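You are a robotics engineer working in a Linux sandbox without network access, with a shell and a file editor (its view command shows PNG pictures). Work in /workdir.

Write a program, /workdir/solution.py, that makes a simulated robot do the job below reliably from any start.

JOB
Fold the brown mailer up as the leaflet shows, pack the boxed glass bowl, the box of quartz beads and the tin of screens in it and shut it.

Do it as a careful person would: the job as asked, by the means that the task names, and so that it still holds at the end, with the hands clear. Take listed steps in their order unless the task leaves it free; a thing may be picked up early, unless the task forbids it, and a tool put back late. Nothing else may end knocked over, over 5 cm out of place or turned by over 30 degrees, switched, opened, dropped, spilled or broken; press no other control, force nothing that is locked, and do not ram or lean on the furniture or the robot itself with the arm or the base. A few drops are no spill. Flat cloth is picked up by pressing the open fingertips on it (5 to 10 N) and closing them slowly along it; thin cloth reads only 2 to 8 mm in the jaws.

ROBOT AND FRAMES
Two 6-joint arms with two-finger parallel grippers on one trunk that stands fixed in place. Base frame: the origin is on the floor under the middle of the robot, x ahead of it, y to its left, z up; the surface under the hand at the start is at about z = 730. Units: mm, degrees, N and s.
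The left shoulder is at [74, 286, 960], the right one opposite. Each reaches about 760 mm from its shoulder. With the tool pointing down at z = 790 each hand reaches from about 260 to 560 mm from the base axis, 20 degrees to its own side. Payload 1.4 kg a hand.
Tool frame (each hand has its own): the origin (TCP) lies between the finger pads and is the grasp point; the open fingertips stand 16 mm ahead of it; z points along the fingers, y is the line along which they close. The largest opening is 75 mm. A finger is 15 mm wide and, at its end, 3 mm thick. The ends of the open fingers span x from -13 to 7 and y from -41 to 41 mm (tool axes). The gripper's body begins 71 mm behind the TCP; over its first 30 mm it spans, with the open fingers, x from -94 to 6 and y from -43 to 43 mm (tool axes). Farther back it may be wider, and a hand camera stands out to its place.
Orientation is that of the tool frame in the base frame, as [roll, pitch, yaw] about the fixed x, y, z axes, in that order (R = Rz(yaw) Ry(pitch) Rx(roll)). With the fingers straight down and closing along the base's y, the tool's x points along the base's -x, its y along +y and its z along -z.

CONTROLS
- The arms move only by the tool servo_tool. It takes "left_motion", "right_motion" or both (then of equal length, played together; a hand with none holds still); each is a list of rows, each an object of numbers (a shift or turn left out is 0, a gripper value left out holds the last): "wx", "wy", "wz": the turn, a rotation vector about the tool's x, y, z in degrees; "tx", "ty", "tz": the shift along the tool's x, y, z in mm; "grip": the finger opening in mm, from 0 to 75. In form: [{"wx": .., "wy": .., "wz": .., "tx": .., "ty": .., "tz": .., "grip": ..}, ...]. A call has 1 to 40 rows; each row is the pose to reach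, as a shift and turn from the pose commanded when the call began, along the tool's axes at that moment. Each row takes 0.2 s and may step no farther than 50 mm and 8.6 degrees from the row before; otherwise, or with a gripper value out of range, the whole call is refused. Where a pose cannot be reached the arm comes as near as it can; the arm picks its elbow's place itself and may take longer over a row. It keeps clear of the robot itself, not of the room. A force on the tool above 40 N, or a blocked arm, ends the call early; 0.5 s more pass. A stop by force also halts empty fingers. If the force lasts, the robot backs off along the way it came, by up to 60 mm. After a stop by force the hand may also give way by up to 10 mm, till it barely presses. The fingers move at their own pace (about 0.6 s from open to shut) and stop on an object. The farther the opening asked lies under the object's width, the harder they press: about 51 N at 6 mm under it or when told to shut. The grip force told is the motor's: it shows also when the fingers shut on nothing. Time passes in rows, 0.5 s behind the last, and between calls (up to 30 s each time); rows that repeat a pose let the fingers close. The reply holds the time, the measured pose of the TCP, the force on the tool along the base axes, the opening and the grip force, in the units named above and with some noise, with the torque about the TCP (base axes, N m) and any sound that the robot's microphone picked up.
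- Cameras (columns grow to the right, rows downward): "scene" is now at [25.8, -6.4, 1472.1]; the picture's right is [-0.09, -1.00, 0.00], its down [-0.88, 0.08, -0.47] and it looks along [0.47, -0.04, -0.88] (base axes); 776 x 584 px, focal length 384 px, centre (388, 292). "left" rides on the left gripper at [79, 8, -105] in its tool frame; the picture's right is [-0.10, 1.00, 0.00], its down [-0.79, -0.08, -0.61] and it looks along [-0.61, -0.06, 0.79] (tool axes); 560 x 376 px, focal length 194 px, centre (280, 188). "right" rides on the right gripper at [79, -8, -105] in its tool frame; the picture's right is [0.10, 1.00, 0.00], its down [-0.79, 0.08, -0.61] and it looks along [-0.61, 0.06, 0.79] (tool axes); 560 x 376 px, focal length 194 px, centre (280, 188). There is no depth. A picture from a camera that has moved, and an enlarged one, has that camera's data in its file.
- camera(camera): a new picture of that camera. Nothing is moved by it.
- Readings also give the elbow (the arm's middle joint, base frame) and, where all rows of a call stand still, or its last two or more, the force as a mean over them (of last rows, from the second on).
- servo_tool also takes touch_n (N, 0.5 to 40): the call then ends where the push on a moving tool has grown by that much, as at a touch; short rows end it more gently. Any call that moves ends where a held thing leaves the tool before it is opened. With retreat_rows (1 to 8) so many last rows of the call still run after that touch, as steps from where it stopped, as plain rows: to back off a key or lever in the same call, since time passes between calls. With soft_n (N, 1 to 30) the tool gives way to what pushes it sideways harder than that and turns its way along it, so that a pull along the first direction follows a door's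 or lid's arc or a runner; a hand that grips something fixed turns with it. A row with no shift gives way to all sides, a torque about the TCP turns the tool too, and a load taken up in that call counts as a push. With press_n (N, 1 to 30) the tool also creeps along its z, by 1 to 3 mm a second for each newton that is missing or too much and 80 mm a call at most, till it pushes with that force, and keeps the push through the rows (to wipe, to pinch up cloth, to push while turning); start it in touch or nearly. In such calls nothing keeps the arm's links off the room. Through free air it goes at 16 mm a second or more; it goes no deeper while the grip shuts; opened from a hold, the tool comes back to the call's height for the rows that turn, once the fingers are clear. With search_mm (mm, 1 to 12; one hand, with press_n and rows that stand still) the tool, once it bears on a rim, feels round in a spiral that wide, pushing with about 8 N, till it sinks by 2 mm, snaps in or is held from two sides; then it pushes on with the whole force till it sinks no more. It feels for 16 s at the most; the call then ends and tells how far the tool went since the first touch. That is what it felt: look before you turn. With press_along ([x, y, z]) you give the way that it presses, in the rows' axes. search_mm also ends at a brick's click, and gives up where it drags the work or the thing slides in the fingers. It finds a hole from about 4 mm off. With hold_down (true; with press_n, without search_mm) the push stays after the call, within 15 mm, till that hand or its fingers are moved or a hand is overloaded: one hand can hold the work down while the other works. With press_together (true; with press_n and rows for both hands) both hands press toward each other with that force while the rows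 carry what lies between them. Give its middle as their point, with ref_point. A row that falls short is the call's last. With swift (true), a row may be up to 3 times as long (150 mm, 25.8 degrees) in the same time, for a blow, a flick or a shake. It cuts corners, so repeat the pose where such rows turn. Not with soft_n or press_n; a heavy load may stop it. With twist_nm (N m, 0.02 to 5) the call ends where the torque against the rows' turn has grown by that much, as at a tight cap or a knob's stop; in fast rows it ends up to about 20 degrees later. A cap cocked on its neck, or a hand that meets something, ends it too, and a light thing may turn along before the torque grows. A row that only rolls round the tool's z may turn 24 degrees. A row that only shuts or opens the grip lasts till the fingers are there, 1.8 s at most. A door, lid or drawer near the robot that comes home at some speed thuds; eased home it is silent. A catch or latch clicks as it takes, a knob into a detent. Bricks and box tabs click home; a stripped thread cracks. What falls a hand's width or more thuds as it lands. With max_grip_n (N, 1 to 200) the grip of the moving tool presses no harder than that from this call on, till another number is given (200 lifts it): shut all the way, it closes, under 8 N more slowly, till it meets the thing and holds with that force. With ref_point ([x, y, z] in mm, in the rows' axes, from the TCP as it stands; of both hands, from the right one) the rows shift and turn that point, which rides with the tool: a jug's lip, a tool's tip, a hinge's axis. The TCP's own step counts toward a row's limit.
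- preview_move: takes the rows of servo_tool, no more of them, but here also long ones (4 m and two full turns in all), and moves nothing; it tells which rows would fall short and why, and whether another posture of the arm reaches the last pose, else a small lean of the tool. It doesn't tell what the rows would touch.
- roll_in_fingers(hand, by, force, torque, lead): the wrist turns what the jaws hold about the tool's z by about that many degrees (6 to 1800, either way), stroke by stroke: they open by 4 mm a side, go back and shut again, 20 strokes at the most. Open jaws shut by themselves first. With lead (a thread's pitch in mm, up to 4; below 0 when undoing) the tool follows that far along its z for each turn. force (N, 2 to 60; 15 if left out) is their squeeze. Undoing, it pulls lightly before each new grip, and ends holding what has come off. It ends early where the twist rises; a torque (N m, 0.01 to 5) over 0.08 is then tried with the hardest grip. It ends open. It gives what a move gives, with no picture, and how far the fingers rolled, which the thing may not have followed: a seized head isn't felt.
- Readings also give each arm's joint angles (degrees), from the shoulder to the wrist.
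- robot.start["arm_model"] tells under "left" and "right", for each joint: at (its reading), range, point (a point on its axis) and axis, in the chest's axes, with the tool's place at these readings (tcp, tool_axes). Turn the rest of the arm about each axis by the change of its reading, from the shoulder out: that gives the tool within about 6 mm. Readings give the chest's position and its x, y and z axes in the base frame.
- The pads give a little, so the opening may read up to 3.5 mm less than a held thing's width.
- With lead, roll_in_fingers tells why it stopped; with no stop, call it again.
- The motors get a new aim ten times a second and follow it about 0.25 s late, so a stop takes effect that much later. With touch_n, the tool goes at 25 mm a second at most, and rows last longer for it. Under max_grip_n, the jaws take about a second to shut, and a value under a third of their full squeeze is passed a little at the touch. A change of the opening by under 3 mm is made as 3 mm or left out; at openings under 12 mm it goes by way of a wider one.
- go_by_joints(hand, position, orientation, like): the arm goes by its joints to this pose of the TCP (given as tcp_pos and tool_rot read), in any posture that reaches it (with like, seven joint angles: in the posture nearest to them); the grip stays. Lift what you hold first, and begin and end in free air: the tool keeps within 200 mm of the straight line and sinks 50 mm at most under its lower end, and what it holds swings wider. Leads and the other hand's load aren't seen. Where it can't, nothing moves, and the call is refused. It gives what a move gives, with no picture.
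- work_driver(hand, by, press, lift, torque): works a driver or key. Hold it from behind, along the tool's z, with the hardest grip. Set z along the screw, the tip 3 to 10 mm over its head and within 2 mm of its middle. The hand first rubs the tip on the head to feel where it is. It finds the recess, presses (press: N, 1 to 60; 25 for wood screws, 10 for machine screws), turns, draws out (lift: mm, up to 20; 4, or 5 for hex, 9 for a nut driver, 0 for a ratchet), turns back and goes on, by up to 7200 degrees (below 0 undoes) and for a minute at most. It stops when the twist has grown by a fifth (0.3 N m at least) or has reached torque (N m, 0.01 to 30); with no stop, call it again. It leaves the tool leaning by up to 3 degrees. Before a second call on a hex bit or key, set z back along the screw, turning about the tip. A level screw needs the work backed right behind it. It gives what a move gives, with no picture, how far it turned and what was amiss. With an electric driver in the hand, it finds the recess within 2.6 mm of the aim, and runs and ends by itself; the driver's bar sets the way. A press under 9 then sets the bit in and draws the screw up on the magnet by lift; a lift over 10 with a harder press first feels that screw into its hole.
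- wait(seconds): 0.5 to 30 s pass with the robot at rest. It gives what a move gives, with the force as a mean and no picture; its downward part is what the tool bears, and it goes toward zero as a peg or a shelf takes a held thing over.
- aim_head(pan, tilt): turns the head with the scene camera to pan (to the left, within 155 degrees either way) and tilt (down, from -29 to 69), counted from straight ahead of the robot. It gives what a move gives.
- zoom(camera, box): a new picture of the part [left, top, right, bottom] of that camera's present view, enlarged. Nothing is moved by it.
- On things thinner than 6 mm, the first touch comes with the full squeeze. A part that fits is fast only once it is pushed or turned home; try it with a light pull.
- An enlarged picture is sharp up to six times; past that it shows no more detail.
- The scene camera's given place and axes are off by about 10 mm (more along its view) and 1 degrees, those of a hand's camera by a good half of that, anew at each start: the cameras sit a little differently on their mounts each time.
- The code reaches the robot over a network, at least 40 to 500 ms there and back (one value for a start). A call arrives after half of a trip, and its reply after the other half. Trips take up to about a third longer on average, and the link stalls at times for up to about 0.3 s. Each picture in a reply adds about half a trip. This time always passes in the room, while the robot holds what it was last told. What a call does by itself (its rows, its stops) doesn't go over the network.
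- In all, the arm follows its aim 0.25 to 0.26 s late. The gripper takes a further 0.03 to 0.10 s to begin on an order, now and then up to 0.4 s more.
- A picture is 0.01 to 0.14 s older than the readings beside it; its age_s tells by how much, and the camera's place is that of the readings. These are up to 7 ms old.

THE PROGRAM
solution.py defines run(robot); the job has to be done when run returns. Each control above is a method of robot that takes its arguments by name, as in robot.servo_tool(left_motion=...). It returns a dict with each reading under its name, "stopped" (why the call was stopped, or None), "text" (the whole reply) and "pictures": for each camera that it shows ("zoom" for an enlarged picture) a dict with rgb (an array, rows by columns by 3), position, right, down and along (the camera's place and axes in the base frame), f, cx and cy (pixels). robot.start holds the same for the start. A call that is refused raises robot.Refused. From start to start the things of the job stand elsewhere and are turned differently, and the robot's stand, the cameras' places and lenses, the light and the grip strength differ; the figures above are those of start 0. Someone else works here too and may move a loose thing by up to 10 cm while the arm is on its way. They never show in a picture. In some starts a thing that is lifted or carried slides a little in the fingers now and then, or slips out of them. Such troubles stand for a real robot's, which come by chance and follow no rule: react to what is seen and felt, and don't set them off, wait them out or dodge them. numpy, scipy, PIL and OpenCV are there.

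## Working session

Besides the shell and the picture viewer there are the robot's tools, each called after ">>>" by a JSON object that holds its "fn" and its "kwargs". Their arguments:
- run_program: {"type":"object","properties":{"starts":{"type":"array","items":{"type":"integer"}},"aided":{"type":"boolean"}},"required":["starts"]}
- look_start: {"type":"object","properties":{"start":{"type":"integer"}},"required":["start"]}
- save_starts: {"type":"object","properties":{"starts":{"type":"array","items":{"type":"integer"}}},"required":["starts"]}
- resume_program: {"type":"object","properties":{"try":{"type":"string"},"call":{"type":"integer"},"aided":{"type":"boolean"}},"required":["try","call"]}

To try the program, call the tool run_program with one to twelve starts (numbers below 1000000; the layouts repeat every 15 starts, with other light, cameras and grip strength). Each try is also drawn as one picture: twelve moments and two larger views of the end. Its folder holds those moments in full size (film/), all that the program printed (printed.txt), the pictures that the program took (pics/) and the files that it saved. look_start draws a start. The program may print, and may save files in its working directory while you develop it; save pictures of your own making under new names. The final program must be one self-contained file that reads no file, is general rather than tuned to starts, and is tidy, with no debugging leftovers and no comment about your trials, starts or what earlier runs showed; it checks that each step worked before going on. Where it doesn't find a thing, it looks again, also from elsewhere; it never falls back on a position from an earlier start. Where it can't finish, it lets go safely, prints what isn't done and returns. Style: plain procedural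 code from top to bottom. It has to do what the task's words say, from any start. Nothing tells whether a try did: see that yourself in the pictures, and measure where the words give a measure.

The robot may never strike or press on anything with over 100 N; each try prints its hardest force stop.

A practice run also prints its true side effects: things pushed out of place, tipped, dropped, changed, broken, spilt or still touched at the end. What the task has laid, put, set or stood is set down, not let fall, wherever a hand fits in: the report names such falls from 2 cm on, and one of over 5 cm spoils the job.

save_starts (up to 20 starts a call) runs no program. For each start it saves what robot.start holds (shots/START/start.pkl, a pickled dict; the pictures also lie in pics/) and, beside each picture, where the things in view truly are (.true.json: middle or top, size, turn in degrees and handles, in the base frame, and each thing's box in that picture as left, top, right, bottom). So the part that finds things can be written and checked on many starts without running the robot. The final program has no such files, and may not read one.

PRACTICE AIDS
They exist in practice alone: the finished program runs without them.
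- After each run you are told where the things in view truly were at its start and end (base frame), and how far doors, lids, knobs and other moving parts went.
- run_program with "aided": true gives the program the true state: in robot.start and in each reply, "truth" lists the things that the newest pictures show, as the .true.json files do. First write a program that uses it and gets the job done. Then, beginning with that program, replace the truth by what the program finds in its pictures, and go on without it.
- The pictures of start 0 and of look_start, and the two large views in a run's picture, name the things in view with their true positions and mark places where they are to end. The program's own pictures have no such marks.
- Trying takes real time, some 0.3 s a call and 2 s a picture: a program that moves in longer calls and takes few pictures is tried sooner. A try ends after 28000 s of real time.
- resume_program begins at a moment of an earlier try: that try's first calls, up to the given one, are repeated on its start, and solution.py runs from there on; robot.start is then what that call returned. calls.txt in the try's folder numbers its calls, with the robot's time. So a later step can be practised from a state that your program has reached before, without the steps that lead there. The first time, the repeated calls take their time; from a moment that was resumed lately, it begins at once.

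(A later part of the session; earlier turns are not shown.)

```bash
cd /workdir; wc -l dev/*.py; cat dev/exp.py
```

```text
   91 dev/base.py
   41 dev/calib.py
   56 dev/dry.py
    8 dev/exp.py
   17 dev/exp_fc.py
    6 dev/exp_full.py
   17 dev/geo0.py
   72 dev/geom.py
   20 dev/kin.py
    6 dev/lg.py
    1 dev/lib.py
   81 dev/model.py
   11 dev/mont.py
  127 dev/motion.py
   42 dev/opt.py
  125 dev/seq.py
   21 dev/t_cal.py
   19 dev/t_cal2.py
   13 dev/t_col.py
   21 dev/t_col2.py
   24 dev/t_col3.py
   44 dev/t_err.py
   14 dev/t_k.py
   21 dev/t_lay.py
   10 dev/t_stiff.py
  908 total
def main(robot):
    setup(robot,0,(385,120,2)); S['ang']={'front': 84.2, 'fearR': 86.0, 'fearL': 86.4,'outerR': 16.5, 'outerL': 15.5,'back': 65.8,'bearL': 84.4,'bearR': 81.5}
    call('wait',seconds=.5); S['strict']=S['loud']=1; S['told']=dict(S['ang']); hold_lid(); roll('right'); look()
    do('right',[wall_grip('right',0)]*4); do('right',wall_grip('right',0,0,(0,0,-8))); let_lid(90); look(); roll('left')
    for h in HANDS: do(h,[wall_grip(h,30)]*3+[moved(wall_grip(h,30),(-15,0,70))]); standby(h)
    print('CALL',len(LOG),S['ang'])
    for h in HANDS: hold_front(OTHER[h]); look(); wing(h); let_front(OTHER[h])
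    zoom_at(put(S['B'],(0,0,100)),200)
```

```bash
cd /workdir; cat dev/base.py dev/model.py dev/motion.py
```

```text
import numpy as np, cv2, pickle, time, os
from scipy.spatial.transform import Rotation as Ro, Slerp
np.set_printoptions(precision=1,suppress=True,linewidth=200)
A=lambda *v: np.array(v,float)
def unit(v): v=np.asarray(v,float); return v/np.linalg.norm(v)
def rot(ax,deg): return Ro.from_rotvec(unit(ax)*np.radians(deg)).as_matrix()
def rpy(e): return Ro.from_euler('xyz',e,degrees=True).as_matrix()
def to_rpy(R): return Ro.from_matrix(R).as_euler('xyz',degrees=True).tolist()
def frame(z,x):
    z=unit(z); x=unit(np.asarray(x,float)-z*np.dot(x,z)); return np.array([x,np.cross(z,x),z]).T

# ---------------------------------------------------------------- arm model
BASE={'left':A(60,300,960),'right':A(60,-300,960)}
def ik(h,P,R):
    """joint angles q1,q2,q3,q4,q5,q6 and the margin to the nearest limit"""
    W=P-166.3*R[:,2]-44*R[:,0]-BASE[h]
    az=np.arctan2(W[1],W[0]); e=A(np.cos(az),np.sin(az),0); n=A(-e[1],e[0],0)
    z=R[:,2]; f=unit(z-n*(z@n)); up=np.cross(f,n)
    pitch=np.degrees(np.arctan2(-f[2],f@e))
    Q=W-74*f-20*e; r,hh=Q@e,Q[2]; d=np.hypot(r,hh); L1,L2=264,np.hypot(245,60)
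    c=(d*d-L1*L1-L2*L2)/(2*L1*L2); b=np.arccos(np.clip(c,-1,1))
    q2=np.degrees(np.arctan2(r,hh)-np.arctan2(L2*np.sin(b),L1+L2*np.cos(b)))
    q3=np.degrees(b+np.arctan2(60,245)); q4=(90+pitch-q2-q3+180)%360-180
    q5=np.degrees(np.arcsin(z@n)); q6=np.degrees(np.arctan2(R[:,0]@np.cross(z,-up),R[:,0]@-up))
    q=A(np.degrees(az),q2,q3,q4,q5,q6)
    m=min(118-q2,q2+88,175-q3,88-abs(q4),88-abs(q5),118-abs(q6),(L1+L2-d)/2)
    return q,m

S={'cmd':{}, 'r':None, 'robot':None}
HANDS=('left','right')
def read(h): r=S['r']; return A(*r[h+'_tcp_pos']),rpy(r[h+'_tool_rot'])
def call(name,**kw):
    r=getattr(S['robot'],name)(**kw)
    if 'left_tcp_pos' in r: S['r']=r
    return r
def begin(robot):
    S['robot']=robot; S['r']=robot.start
    if 'left_tcp_pos' not in robot.start: call('wait',seconds=0.5)
    for h in HANDS: S['cmd'][h]=read(h)
def jump(h,P,R):
    r=call('go_by_joints',hand=h,position=[float(v) for v in P],orientation=to_rpy(R)); S['cmd'][h]=(A(*P),R); return r
def densify(paths,step,turn):
    n=len(next(iter(paths.values()))); out={h:[] for h in paths}; last={h:S['cmd'][h] for h in paths}
    for i in range(n):
        k=1
        for h in paths:
            P,R=paths[h][i][:2]; k=max(k,np.linalg.norm(P-last[h][0])/step,np.degrees(Ro.from_matrix(last[h][1].T@R).magnitude())/turn)
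        k=int(np.ceil(k-1e-6))
        for h in paths:
            P,R=paths[h][i][:2]; g=paths[h][i][2] if len(paths[h][i])>2 else None; P0,R0=last[h]; w=Ro.from_matrix(R0.T@R).as_rotvec()
            out[h]+=[(P0+(P-P0)*j/k,R0@Ro.from_rotvec(w*j/k).as_matrix(),g) for j in range(1,k+1)]; last[h]=(P,R)
    return out
def rows(h,path):
    P0,R0=S['cmd'][h]; o=[]
    for P,R,g in path:
        d=dict(zip(('tx','ty','tz','wx','wy','wz'),map(float,[*(R0.T@(P-P0)),*Ro.from_matrix(R0.T@R).as_rotvec(degrees=True)])))
        if g is not None: d['grip']=float(g)
        o.append(d)
    return o
def move(paths,step=30,turn=8,**kw):
    d=densify(paths,step,turn); n=len(next(iter(d.values())))
    for i in range(0,n,40):
        r=call('servo_tool',**{h+'_motion':rows(h,d[h][i:i+40]) for h in d},**kw)
        for h in d: S['cmd'][h]=d[h][i:i+40][-1][:2]
        if r['stopped']:
            print('STOP',r['stopped'][:80])
            for h in d: S['cmd'][h]=read(h)
            if 'touch_n' not in kw: raise Done('stop')
            break
    return r
def zoom_at(P,mm,cam=None,name='scene'):
    cam=cam or S['cam']
    q=np.array([cam['right'],cam['down'],cam['along']])@(np.array(P)-cam['position'])
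    u,v=q[:2]/q[2]*cam['f']+[cam['cx'],cam['cy']]; w=mm*cam['f']/q[2]
    return call('zoom',camera=name,box=[u-w,v-w*.752,u+w,v+w*.752])
def extra(r):
    return ' | '.join(l for l in r['text'].split('\n') if not l.startswith(('left_','right_','chest','head','clock','left joints','right joints')))
def angles(r):
    return {t['name'][13:]:t['now'] for t in r.get('truth',[]) if 'now' in t and abs(t['now'])>0.4}
def box_truth(r):
    for t in r.get('truth',[]):
        if t['name']=='brown mailer': return [int(v) for v in t['centre']],int(t['yaw']),t['tilt']
def say(tag,h):
    r=S['r']; P,R=read(h); Pc,Rc=S['cmd'][h]
    print(tag,h[0],P,'e',P-Pc,'F',A(*r[h+'_ft_force']),extra(r),angles(r),box_truth(r))
LOG=[]
_call=call
def call(name,**kw):
    r=_call(name,**kw)
    LOG.append((name,{k:v for k,v in kw.items()},{k:v for k,v in r.items() if k!='pictures'},dict(S['cmd']))); return r
def dump(): pickle.dump(LOG,open('log.pkl','wb'))

# ---------------------------------------------------------------- the mailer
from scipy.optimize import least_squares
from scipy.ndimage import map_coordinates
TABLE=730.0; MID=1.5
def _mirror(half): return half+[(x,-y) for x,y in half[::-1]]
# name: parent, hinge point, direction from the hinge into the panel, outline
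PANELS={'base':(None,None,None,_mirror([(-61.5,98),(61.5,98)])),
 'front':('base',(-61.5,0),(-1,0),_mirror([(-113.5,0),(-116.6,7.4),(-124.3,10.9),(-124.3,95),(-61.5,95)])),
 'back':('base',(61.5,0),(1,0),_mirror([(61.5,95),(124.5,95)])),
 'lid':('back',(124.5,0),(1,0),_mirror([(124.5,87.4),(244,87.4)])),
 'tuck':('lid',(244,0),(1,0),_mirror([(244,82.5),(280.2,82),(289,80.6),(295.1,76.2),(300,69),(301.9,60.4)]))}
for _s,_n in ((1,'L'),(-1,'R')):
    _f=lambda pts:[(x,_s*y) for x,y in pts]
    _ear=[(122,95),(120.3,127),(106.5,152),(68.5,152),(64.8,148.2),(64.8,95)]
    PANELS.update({'fear'+_n:('front',(0,95*_s),(0,_s),_f([(-x,y) for x,y in _ear])),
     'bear'+_n:('back',(0,95*_s),(0,_s),_f(_ear)),
     'outer'+_n:('base',(0,98*_s),(0,_s),_f([(-62.7,98),(-62.7,161.5),(62.7,161.5),(62.7,98)])),
     'top'+_n:('outer'+_n,(0,161.5*_s),(0,_s),_f([(-58.8,161.5),(-58.5,168.3),(58.5,168.3),(58.8,161.5)])),
     'inner'+_n:('top'+_n,(0,168.3*_s),(0,_s),_f([(-58.5,168.3),(-55.6,228.5),(55.6,228.5),(58.5,168.3)])),
     'wing'+_n:('lid',(0,87.4*_s),(0,_s),_f([(127,87.4),(130.4,100.6),(139.7,113.5),(157.1,128.5),(178.2,140.8),(218.3,140.8),(236.7,87.4)]))})
SLOTS=[[(a*19.7,b*89.4),(a*19.7,b*94),(a*44.8,b*94),(a*44.8,b*89.4)] for a in (1,-1) for b in (1,-1)]
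def rigid(R=np.eye(3),t=(0,0,0)): T=np.eye(4); T[:3,:3]=R; T[:3,3]=t; return T
def put(T,p): return np.asarray(p,float)@T[:3,:3].T+T[:3,3]
def box_frame(x,y,yaw): return rigid(rot((0,0,1),yaw),(x,y,TABLE))
def fold(ang):
    T={}
    for n,(par,p,d,_) in PANELS.items():
        if par is None: T[n]=np.eye(4); continue
        R=rot((d[1],-d[0],0),ang.get(n,0)); c=A(*p,MID); T[n]=T[par]@rigid(R,c-R@c)
    return T
def inside(poly,p): return cv2.pointPolygonTest(np.float32(poly),(float(p[0]),float(p[1])),False)>0
def cut_edges(step=4):
    """points on the cut edges: panel, point, outward normal"""
    out=[]
    for n,poly,sign in [(n,v[3],1) for n,v in PANELS.items()]+[('base',s,-1) for s in SLOTS]:
        for a,b in zip(poly,poly[1:]+poly[:1]):
            a,b=A(*a),A(*b); L=np.linalg.norm(b-a)
            if L<6: continue
            nr=A(b[1]-a[1],a[0]-b[0])/L
            if inside(poly,(a+b)/2+nr*.3)==(sign>0): nr=-nr
            k=max(1,int(L/step))
            for t in (np.arange(k)+.5)/k:
                p=a+(b-a)*t
                if sign<0 or not any(inside(v[3],p+nr*.6) for v in PANELS.values()): out.append((n,p,nr))
    return out
EDGES=cut_edges()
def flat_outline():
    E=[(p,nr) for n,p,nr in EDGES if not any(inside(v[3],p+nr*4.2) for v in PANELS.values())]
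    return np.array([[*p,3] for p,_ in E]),np.array([[*nr,0] for _,nr in E])
FLAT=flat_outline()
# ---------------------------------------------------------------- cameras
def cam_pose(pic): return rigid(np.array([pic['right'],pic['down'],pic['along']]).T,pic['position'])
def project(pic,T,P):
    q=(np.asarray(P,float)-T[:3,3])@T[:3,:3]
    return q[...,:2]/np.maximum(q[...,2:],1)*pic['f']+[pic['cx']-.5,pic['cy']-.5]
def card_image(pic):
    g=cv2.GaussianBlur(pic['rgb'].astype('f4'),(0,0),.8); return g[...,0]-g[...,2],g
def nudge(T,d,about): R=Ro.from_rotvec(np.radians(d[3:6])).as_matrix(); return rigid(R,about-R@about+d[:3])@T
def find_edges(img,uv,nrm,reach):
    """offset along each normal where card gives way to the mat"""
    c,g=img; s=np.arange(-reach-3,reach+3.01,.5); xy=uv[:,None]+s[None,:,None]*nrm[:,None]
    smp=lambda im:map_coordinates(im,[xy[...,1],xy[...,0]],order=1,cval=np.nan)
    v=smp(c); d=np.nan_to_num(v[:,:-2]-v[:,2:]); d[:,:5]=0; d[:,-5:]=0
    i=np.clip(d.argmax(1),5,d.shape[1]-6); k=np.arange(len(i)); a,b,cc=d[k,i-1],d[k,i],d[k,i+1]
    off=s[i+1]+.25*(a-cc)/np.minimum(a-2*b+cc,-1e-3)
    r,gr=smp(g[...,0]),smp(g[...,1]); j=np.minimum(i+8,len(s)-1)
    ok=(b>4)&(b>=a)&(b>=cc)&(gr[k,j]>r[k,j]*1.12)&(r[k,i-5]>gr[k,i-5]*1.03)
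    return off,ok
def fit_camera(pic,T,P,N,reaches=(16,10,6,3,3)):
    img=card_image(pic); h,w=img[0].shape; c=P.mean(0)
    for reach in reaches:
        uv=project(pic,T,P); t=project(pic,T,P+np.cross(N,(0,0,1)))-uv; nr=np.c_[t[:,1],-t[:,0]]
        nr/=np.linalg.norm(nr,axis=1)[:,None]+1e-9; nr*=np.sign(((project(pic,T,P+N)-uv)*nr).sum(1))[:,None]
        off,ok=find_edges(img,uv,nr,reach); ok&=((P-T[:3,3])@T[:3,2]>20)
        if ok.sum()<30: return T,0,9,None
        tg=(uv+off[:,None]*nr)[ok]
        f=lambda d:np.r_[((project(pic,nudge(T,d,c),P[ok])-tg)*nr[ok]).sum(1),d*.01]
        r=least_squares(f,np.zeros(6),loss='cauchy',f_scale=reach/6); T=nudge(T,r.x,c)
    e=r.fun[:-6]; good=np.abs(e)<1
    return T,good.sum(),np.sqrt(np.mean(e[good]**2)),(np.flatnonzero(ok),e,tg,nr[ok],r.jac)

# ---------------------------------------------------------------- true poses
def sind(a): return np.sin(np.radians(a))
def cosd(a): return np.cos(np.radians(a))
def read_T(h): P,R=read(h); return rigid(R,P)
def now(h): return true_tool(h,read_T(h),S['err'][h])
def here(h): return np.linalg.inv(S['B'])@now(h)
def tool(p,z,x,off=(0,0,16)):
    R=frame(z,x); return rigid(R,A(*p)-R@A(*off))
def pose(p,z,x,w=0,out=None,F=None,deep=0):
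    """fingertip at p (with `out`: the inner face of the finger on that side); F is the push it gives"""
    off=A(0,0 if out is None else np.sign(frame(z,x)[:,1]@A(*out))*w/2,16-deep)
    return tool(p,z,x,off),w,off,F
GIVE=np.degrees(1/A(270,300,300,18,14.4,10.8))+A(0,.03,.06,.36,1.15,0)
def cmd_of(h,T,off=None,F=None):
    C=read_for(h,S['B']@T,S['err'][h])
    if F is not None:
        ax=joint_axes(h,C); tp=put(C,off); F=S['B'][:3,:3]@A(*F)
        for (a,p),g in zip(ax[::-1],GIVE[::-1]):
            R=cv2.Rodrigues(a*np.radians(g*(a@np.cross(tp-p,F))/1000))[0]; C=rigid(R,p-R@p)@C
    return C[:3,3],C[:3,:3]
def go(left=None,right=None,**kw):
    paths={}
    for h,L in (('left',left),('right',right)):
        if L is None: continue
        L=L if isinstance(L,list) else [L]
        paths[h]=[(*cmd_of(h,T,off,F),w) for T,w,off,F in L]; S['off',h]=L[-1][2]
        m=min((ik(h,P,R)[::-1] for P,R,_ in paths[h]),key=lambda t:t[0])
        if m[0]<3: print('MARGIN',h,round(m[0]),m[1].round())
    r=move(paths,**kw)
    for h in paths:
        for k in r:
            if k.startswith(h+' hand out of reach'): print('SHORT',h,r[k]); S['cmd'][h]=read(h)
    return r
def do(h,L,**kw): return go(**{h:L},**kw)
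def fk(h,q):
    az,q2,q3,q4,q5,q6=q; e=A(cosd(az),sind(az),0); n=A(-e[1],e[0],0); Z=A(0,0,1); d=lambda a:sind(a)*e+cosd(a)*Z
    f=d(q2+q3+q4); W=BASE[h]+20*e+264*d(q2)+np.hypot(245,60)*d(q2+q3-np.degrees(np.arctan2(60,245)))+74*f
    up=np.cross(f,n); z=cosd(q5)*f+sind(q5)*n; x=-cosd(q6)*up-sind(q6)*np.cross(z,up); R=np.array([x,np.cross(z,x),z]).T
    return W+166.3*z+44*x,R
def swing(h,P,R,w=None):
    """by the joints, in rows"""
    a,b=ik(h,*S['cmd'][h])[0],ik(h,P,R)[0]; n=int(np.abs(b-a).max()/6)+2
    return move({h:[(*fk(h,a+(b-a)*t),w) for t in np.linspace(0,1,n)[1:]]},step=45)
def clear(h,Ts,tag,w=0):
    S.setdefault('ang',{}).update(true_angles()); o={}
    for i,T in enumerate(Ts):
        g=card_gaps(h,S['B'],T,w,S['ang'],22); g['arm']=arm_gap(*[v for k in HANDS for v in ((S['B']@T if k==h else now(k)),S['r'][k+'_width'])])-8
        for k,v in g.items():
            if v<4 and v<o.get(k,(9,))[0]: o[k]=(v,i)
    if o: print('NEAR',tag,h,len(LOG),[f.name for f in traceback.extract_stack() if f.filename.endswith('solution.py')][2:-1],*[f'{k}={v:.0f}@{i}/{len(Ts)}' for k,(v,i) in o.items()])
NAMES={'front wall':'front','back wall':'back','lid':'lid','tuck flap':'tuck'}
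for _h,_n in (('left','L'),('right','R')): NAMES.update({f'{_h} {k}':v+_n for k,v in (('front ear','fear'),('back ear','bear'),('outer wall','outer'),('wall top','top'),('inner wall','inner'),('lid wing','wing'))})
def true_angles(): return {NAMES[t['name'][13:]]:t['now'] for t in S['r'].get('truth',[]) if 'now' in t and t['name'][13:] in NAMES}
def hop(h,p):
    P,R=cmd_of(h,p[0]); a,b=ik(h,*S['cmd'][h])[0],ik(h,P,R)[0]
    clear(h,[np.linalg.inv(S['B'])@true_tool(h,rigid(*fk(h,a+(b-a)*t)[::-1]),S['err'][h]) for t in np.linspace(0,1,12)[1:]],'hop',p[1])
    return swing(h,P,R,p[1])
PARK={'left':(A(230,540,1000),rpy([180,0,-130])),'right':(A(230,-540,1000),rpy([180,0,130]))}
def park(h): swing(h,*PARK[h])
def shift(h,d,w=None):
    P,R=read(h); return move({h:[(P+S['B'][:3,:3]@A(*d),R,w)]})
def tip(h): return put(here(h),S['off',h])
SHORT={'left':'L','right':'R','front':'f','back':'b','wall':'','ear':'e','outer':'o','inner':'i','top':'t','lid':'lid','wing':'w','tuck':'tuck','flap':''}
def tell(tag,h):
    r=S['r']; last=S.setdefault('told',{}); ch={k:v for k,v in S['ang'].items() if abs(v-last.get(k,0))>1.4}; last.update(ch)
    b=box_truth(r); bb='' if b==S.get('toldb') or not b else f'box{b[0]},{b[1]+90},{b[2]}'; S['toldb']=b or S.get('toldb')
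    print(tag,h[0],tip(h).round(),'F',(S['B'][:3,:3].T@A(*r[h+'_ft_force'])).round(),*[f'{k}={v:.0f}' for k,v in ch.items()],bb,' '.join(l[:90] for l in extra(r).split(' | ') if l and not l.startswith(('stops so','right hand out','left hand out'))))
def truth_frame():
    t={t['name']:t for t in S['r']['truth']}
    if 'brown mailer' not in t: return S['B']
    m=t['brown mailer']; pts=[((0,0),m['centre'])]+[(p,t['brown mailer '+n]['pivot']) for n,p in (('front wall',(-61.5,0)),('back wall',(61.5,0)),('left outer wall',(0,98)),('right outer wall',(0,-98))) if 'brown mailer '+n in t]
    f=lambda v:np.r_[np.ravel([put(box_frame(*v),(*p,0))[:2]-q[:2] for p,q in pts]),(v[2]-m['yaw']-90+180)%360-180]
    return box_frame(*least_squares(f,[*m['centre'][:2],m['yaw']+90]).x)
def ang(n): return S['ang'].get(NAMES.get(n,n),0)
def setup(robot,s=0,B=(441,68,7)):
    begin(robot); S['err']=pickle.load(open(f'/workdir/runs/009_start{s}/err.pkl','rb')); S['B']=box_frame(*B); S['B']=truth_frame()
    S['cam']=pickle.load(open(f'/workdir/shots/{s}/start.pkl','rb'))['pictures']['scene']
def lp(p,az,tilt,spin,w=0,out=None,F=None,deep=0,edge=0):
    """the hand stands toward az from the tip, tilted so far from the vertical; spin is where its camera points"""
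    R=rot((-sind(az),cosd(az),0),tilt); R=frame(R@A(0,0,-1),R@A(cosd(spin),sind(spin),0))
    off=A(edge,0 if out is None else np.sign(R[:,1]@A(*out))*w/2,16-deep)
    return rigid(R,A(*p)-R@off),w,off,F
def on(panel,a,p,d=0):
    """a point of the flat blank where the fold takes it, d off its outer face"""
    return put(fold(a)[panel],(p[0],p[1],-d))
def where(B): return A(*B[:2,3],np.degrees(np.arctan2(B[1,0],B[0,0])))
def both(f): return {h:f(s) for h,s in (('left',1),('right',-1))}
def ramp(t,*pairs): return np.interp(t,pairs[0::2],pairs[1::2])
def drag(goal,N=8,mu=.7,tilt=0):
    S['B']=truth_frame(); D=lambda s,z,F=None:lp((-20,s*135,z),s*100,tilt,180-s*(60 if tilt else 20),0,F=F)
    a=where(S['B']); hop('left',D(1,50)); hop('right',D(-1,50)); go(**both(lambda s:[D(s,10),D(s,3,(0,0,-N))]),step=8)
    paths={h:[] for h in HANDS}; B0,B1=S['B'],box_frame(*goal)
    for t in np.linspace(0,1,12):
        S['B']=box_frame(*(a+(A(*goal)-a)*t))
        for h,s in (('left',1),('right',-1)):
            v=S['B'][:3,:3].T@unit(put(B1,(-20,s*130,0))-put(B0,(-20,s*130,0)))
            T,w,off,F=D(s,3,v*N*mu+(0,0,-N)); paths[h].append((*cmd_of(h,T,off,F),w))
    move(paths,step=8); go(**both(lambda s:[D(s,3,(0,0,-N/2)),D(s,8),D(s,50)]),step=5); S['B']=truth_frame(); print(goal,where(S['B']))
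def lowest(p,az,tilt,spin,w=0,F=None):
    """like lp, with the fingertips' lowest corner at p"""
    R=lp(p,az,tilt,spin)[0][:3,:3]; off=A(-np.sign(R[2,0])*5*min(1,abs(R[2,0])*10)+.5,-np.sign(R[2,1])*(w/2+2)*min(1,abs(R[2,1])*10),16)
    return rigid(R,A(*p)-R@off),w,off,F
def hold(h,p,az,tilt,spin,N=14,w=0):
    H=lambda z,F=None:lowest((*p,z),az,tilt,spin,w,F)
    hop(h,H(70)); do(h,[H(12),H(3)]); do(h,H(3,(0,0,-N)),step=5); S['held',h]=H; S['weight',h]=N; clear(h,[H(3)[0]],'hold')
def unhold(h,z=60):
    H=S['held',h]; do(h,[H(5),H(10)],step=5); do(h,H(z))
import traceback
_call2=call
def call(name,**kw):
    r=_call2(name,**kw); S.setdefault('ang',{}).update(true_angles()); b=box_truth(r); o=S.get('seenb')
    if b:
        if o and (np.hypot(b[0][0]-o[0][0],b[0][1]-o[0][1])>2.5 or abs(b[1]-o[1])>1.5) and S.get('loud'):
            print('MOVED',len(LOG),o[0][:2],o[1]+90,'->',b[0][:2],b[1]+90,[f'{f.name}:{f.lineno}' for f in traceback.extract_stack()[:-2] if f.filename.endswith('solution.py')][-3:])
        S['seenb']=b
        if S.get('strict') and not b[2] and (np.hypot(*(A(*b[0][:2])-S['B'][:2,3]))>25 or abs((b[1]+90-where(S['B'])[2]+180)%360-180)>12): raise Done(f'box shoved {len(LOG)} {b}')
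    return r
class Done(Exception): pass
def run(robot):
    try: main(robot)
    except Done as e: print('gave up',e)
    dump()
def grasp(T,p,az,w,deep=0,flip=1,F=None,d=1.5):
    """jaws astride a panel with frame T, the tips at its point p, the hand standing toward az in the panel's plane"""
    z=-A(cosd(az),sind(az),0); R=T[:3,:3]@frame(z,flip*A(-sind(az),cosd(az),0)); off=A(0,0,16-deep)
    return rigid(R,put(T,(*p,d))-R@off),w,off,F
```

```bash
cd /workdir; cat dev/seq.py dev/exp_full.py
```

```text
SIDE={'left':1,'right':-1}; OTHER={'left':'right','right':'left'}; LR={'left':'L','right':'R'}
def say_(*a):
    if S.get('loud'): tell(*a)
def hold_side(h,x=-10,y=0,N=13): s=SIDE[h]; hold(h,(x,s*y),s*122,24,s*92,N)
def moved(p,d,w=None): return (rigid(t=A(*d))@p[0],p[1] if w is None else w,p[2],None)
def standby(h): s=SIDE[h]; hop(h,lp((-10,s*225,165),s*90,20,s*120))
def look(): S['B']=truth_frame()
def brace(h,F): return S['held',h](3,A(0,0,-S['weight',h])+F)
def prise(h,W,n,N,top,step):
    for attempt in range(5):
        do(h,[W(0,7,8),W(0,7,0,(0,0,-4))]); go(**{h:W(0,F=n*N+(0,0,-3)),OTHER[h]:brace(OTHER[h],-n*N/2)},step=5)
        for lo,a in ((0,top/3),(top/3,top)):
            path=[W(t,F=n*N) for t in np.linspace(lo,a,5)[1:]]; do(h,path,step=step)
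            ok=(tip(h)-put(path[-1][0],path[-1][2]))@n<14
            say_(a,h)
            if not ok: break
        say_(f'prise {a:.0f} {ok}',h)
        if ok:
            call('wait',seconds=3); do(h,[W(t,ramp(t,0,8,top/2,8,top,0)) for t in np.linspace(top,0,7)[:-1]]); go(**{h:W(0,8,1),OTHER[h]:brace(OTHER[h],0)}); say_('rest',h); return True
        do(h,[W(a,0,10),W(a,12,10),W(0,12,20)]); S['B']=truth_frame()
    raise Done('prise')
def back_wall():
    hold('right',(-28,-70),-124,52,-57,12)
    n=A(-.945,-.326,0)
    def W(a,gap=0,up=0,F=None):
        p=on('wingL',{'back':a},(227,115),-1.5)-n*(2.5+gap)+(0,0,up-1.5)
        az=ramp(a,35,134,80,90)
        return lp(p,az,ramp(a,35,27,135,38),az,F=F,edge=7)
    hop('left',W(0,7,50)); prise('left',W,n,7,33,3)
    F=lambda a:n*ramp(a,30,6,60,3,135,1.3)+(0,0,ramp(a,90,0,135,-1.3))
    go(left=W(6,0,-15,F(0)),step=5); go(left=[W(a,0,-15,F(a)) for a in range(9,135,4)],step=8); say_('over','left')
    call('wait',seconds=10); go(left=[W(a,0,-15) for a in range(130,60,-10)]+[moved(W(70,5),(10,70,20))]); say_('off','left'); standby('left')
def tipped(axis,point,a): R=rot(axis,a); return rigid(R,A(*point)-R@A(*point))
def lid_grip(a,w,F=None,o=None,M=np.eye(4)):
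    T,_,off,_=grasp(fold({'back':o or a})['lid'],(0,0),40,w,flip=-1); R=T[:3,:3]
    return M@rigid(R,put(fold({'back':a})['lid'],(205,84,1.5))-R@off),w,off,F
def take_lid(o):
    a0=ang('back'); o=max(o,a0); hop('left',moved(lid_grip(a0,50,o=o),(0,70,20))); go(left=lid_grip(a0,50,o=o))
    go(left=[lid_grip(a0,30,o=o),lid_grip(o-2,20,o=o)]+[lid_grip(o,0)]*3,step=8); say_('grip','left'); return o
def hold_lid():
    look(); hold_side('right',-10,10); take_lid(88)
    go(left=lid_grip(93,0,(0,0,-6)),step=6); unhold('right',20); do('right',moved(S['held','right'](20),(-25,-60,110))); standby('right'); say_('upright','left')
def let_lid(a):
    go(left=[lid_grip(a,w,o=max(a,86)) for w in (0,20,45,45)]); go(left=moved(lid_grip(a,45,o=max(a,86)),(0,70,20))); standby('left')
def carry(goal,b0,b1):
    a=where(S['B']); path=[]
    for t in np.linspace(0,1,8)[1:]:
        S['B']=box_frame(*(a+(A(*goal)-a)*t)); T,w,off,F=lid_grip(b0+(b1-b0)*t,0,(0,0,-1.5)); path.append((*cmd_of('left',T,off,F),w))
    move({'left':path},step=10)
def front_crease(goal):
    look(); b=take_lid(76); unhold('right',90); standby('right'); carry(goal,b,84); say_('carried','left'); look()
    hold('right',(-73,-10),-125,45,-110,12)
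    G=lambda a,F=None:lid_grip(ramp(a,0,84,40,70),0,F,M=tipped((0,-1,0),(-61.5,0,1.5),a))
    for lo,a in ((0,12),(12,25),(25,50)):
        go(left=[G(t,F=rot((0,-1,0),t)@A(-1,0,2.5)) for t in np.linspace(lo,a,5)[1:]],step=6); say_(a,'left')
    call('wait',seconds=8)
    go(left=[G(t) for t in (40,32,26)],step=8); unhold('right',15); do('right',moved(S['held','right'](15),(-30,-70,60))); go(left=[G(t) for t in (16,8,0)],step=8); let_lid(82); standby('right'); say_('off','left')
def front_wall():
    look(); h='right'; n=A(1,0,0); a0=ang('front')
    def W(a,gap=0,up=0,F=None):
        lap=ramp(a,a0,min(20,63*sind(a0)-5),90,11)
        p=on('front',{'front':a},(-124.3,-62),0)-n*(2.5+gap)+(0,0,up-lap); q=on('front',{'front':a},(-111,-62),1.5+gap); k=ramp(a,90,0,120,1)
        return lp(p*(1-k)+q*k,-118,34,-85,F=F,edge=7)
    hop(h,W(a0,12,70)); look(); hold('left',(7,-9),124,28,150,13); say_('hold','left')
    F=lambda a:n*ramp(a,a0,3,45,4,90,4,130,3,146,4)+(0,0,ramp(a,a0,1.5,90,0,130,-4,146,-12))
    do(h,[W(a0,12,20),W(a0,12)]); do(h,W(a0,F=F(a0)),step=5); say_(a0,h)
    for lo,A0 in ((a0,45),(45,60),(60,90),(90,120),(120,132),(132,138),(138,143),(143,150)):
        do(h,[W(a,F=F(a)) for a in np.linspace(lo,A0,4)[1:]],step=4); say_(A0,h)
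    call('wait',seconds=12); say_('w',h); do(h,[W(a) for a in range(140,70,-10)]+[W(75,10),moved(W(75,10),(0,-30,50))],step=10); say_('off',h); standby('right'); unhold('left'); standby('left')
def ear(h,wall,top):
    look(); s=SIDE[h]; name=wall[0]+'ear'+LR[h]; a0=ang(wall)
    way={'front':((95,54,120),(92,50,110),(88,45,100)),'back':((95,55,140),(95,52,100),(105,50,85))}[wall]
    def W(a,d=3,N=0):
        az,tilt,spin=[np.interp(a,(0,65,130),v) for v in zip(*way)]; an={wall:a0,name:a}
        n=fold(an)[name][:3,2]; p=on(name,an,(75 if wall=='back' else -74,s*ramp(a,0,142,130,136)),3)-(d-3)*unit(n*(1,1,0))
        return lp(p,s*az,tilt,s*spin,F=n*N)
    p=W(0,18); hop(h,moved(p,(0,s*60,50))); do(h,p)
    for lo,A0 in ((0,20),(20,40),(40,80),(80,top)):
        do(h,[W(a,3,2) for a in np.linspace(lo,A0,4)],step=6); say_(A0,h)
    call('wait',seconds=5)
    do(h,[W(a) for a in range(top-20,60,-20)]+[W(55,10)]); do(h,moved(W(55,10),(0,s*70,50))); standby(h); say_('off',h)
def chain(al,th,s): n='L' if s>0 else 'R'; return {'outer'+n:al,'top'+n:th/2,'inner'+n:th/2}
def side_crease(h):
    look(); s=SIDE[h]; g=OTHER[h]; hold(h,(-10,s*128),s*92,52,s*160,11); b0=ang('front')
    def G(a,b,w,F=None):
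        c=A(0,s*98,1.5); R=rot((-s,0,0),a); M=rigid(R,c-R@c)
        o=R@lp((0,0,0),-s*90,44,-s*90)[0][:3,:3]; off=A(0,0,16)
        return rigid(o,put(M@fold({'front':b})['front'],(-102,-s*55,1.5))-o@off),w,off,F
    hop(g,moved(G(0,b0,36),(0,-s*40,50))); do(g,G(0,b0,36)); do(g,[G(0,b0+5,20),G(0,85,0),G(0,85,0),G(0,85,0)]); say_('grip',g)
    for lo,a in ((0,12),(12,25),(25,36)):
        do(g,[G(t,85,0,F=rot((-s,0,0),t)@A(0,s*1,1.5)) for t in np.linspace(lo,a,5)[1:]],step=6); say_(a,g)
    call('wait',seconds=5)
    do(g,[G(t,85,0) for t in (30,22,16)],step=8); unhold(h,25); do(h,moved(S['held',h](25),(0,s*60,60))); do(g,[G(t,85,0) for t in (8,0)]+[G(0,b0+5,20),G(0,b0,36),G(0,b0,36),moved(G(0,b0,36),(0,-s*40,50))],step=8); standby(g); standby(h); say_('off',g)
def roll(h):
    s=SIDE[h]; L=LR[h]; a0=ang('outer'+L)
    def U(a,th,r,w=0,d=3,N=0):
        an=chain(a,th,s); k=a+th
        return lp(on('inner'+L,an,(ramp(k,30,-10,80,-28),s*(168.3+r)),d),s*ramp(k,20,90,90,125,150,155,200,180),ramp(k,15,45,90,27,150,19,200,16),s*ramp(k,0,150,90,180),w,out=(0,-s,0),F=fold(an)['inner'+L][:3,2]*N)
    hop(h,U(a0+20,0,100)); do(h,[U(a0,0,82,0,12),U(a0,0,50,0,12)],step=10); say_('under',h)
    for lo,A0 in ((a0,30),(30,60),(60,86)):
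        do(h,[U(a,0,ramp(a,20,50,60,25),0,3,1.5) for a in np.linspace(lo,A0,4)],step=6); say_(A0,h)
    do(h,U(86,8,45,10,4,1.5),step=6)
    for th in (20,40,60,80,100,120):
        do(h,[U(91,t,45,ramp(th,20,10,60,70),ramp(t,0,4,90,1),3) for t in (th-10,th)],step=5); say_(th,h)
    do(h,[U(90,t,45,ramp(t,120,70,140,45,155,32),0) for t in (130,140,148,155)],step=5); say_(155,h)
    G=lambda w,z=0,F=None:wall_grip(h,w,z,F)
    do(h,[G(20,3)]+[G(0,5)]*12,step=5); say_('hard',h); print(S['r'][h+'_width'])
    for N in (14,8,5): do(h,[G(0,4)]*7,max_grip_n=N); say_(N,h); print(S['r'][h+'_width'])
    do(h,[G(30,4)]*4,max_grip_n=200); say_('open',h)
def wall_grip(h,w,z=0,F=None): return lp((-28,SIDE[h]*94.7,24+z),180,16,180,w,F=F)
def front_grip(h,w,F=None): s=SIDE[h]; return lp((-61.5,s*25,30),s*90,40,s*90,w,F=F)
def hold_front(h):
    look(); s=SIDE[h]; hop(h,moved(front_grip(h,36),(0,s*40,70))); do(h,front_grip(h,36)); do(h,[front_grip(h,0)]*4); do(h,front_grip(h,0,(0,0,-8)),step=5); say_('front grip',h)
def let_front(h):
    s=SIDE[h]; do(h,[front_grip(h,w) for w in (0,20,36,36)]); do(h,[moved(front_grip(h,36),(0,s*30,45)),moved(front_grip(h,36),(0,s*130,60))]); standby(h)
def wing(h,top=158):
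    s=SIDE[h]; name='wing'+LR[h]; b0=ang('back')
    def W(a,d=3,N=0):
        an={'back':b0,name:a}
        return lp(on(name,an,(182,s*ramp(a,0,131,130,129)),d),s*ramp(a,0,90,60,95,150,120),ramp(a,0,60,150,55),s*ramp(a,0,120,150,110),F=fold(an)[name][:3,2]*N)
    p=W(0,20); hop(h,moved(p,(0,s*60,20))); do(h,p)
    for lo,A0 in ((0,20),(20,40),(40,80),(80,120),(120,top)):
        do(h,[W(a,3,3.5) for a in np.linspace(lo,A0,4)],step=6); say_(A0,h)
    call('wait',seconds=10)
    do(h,[W(a) for a in range(top-15,70,-15)]+[W(70,10)],step=15); do(h,moved(W(70,10),(0,s*70,20))); standby(h); say_('off',h)
def main(robot):
    setup(robot); drag((362,150,8)); S['strict']=1; back_wall(); front_crease((400,120,0)); front_wall(); S['loud']=0
    for h in HANDS[::-1]:
        look(); hold_side(OTHER[h],-10,20); ear(h,'front',145); ear(h,'back',145); unhold(OTHER[h]); standby(OTHER[h])
    print('CALL',len(LOG),where(S['B']),S['ang']);
    side_crease('left'); side_crease('right'); print('CALL',len(LOG),S['ang']); S['loud']=1; S['told']=dict(S['ang']); hold_lid(); roll('right'); let_lid(90); zoom_at(put(S['B'],(0,0,50)),200)
```

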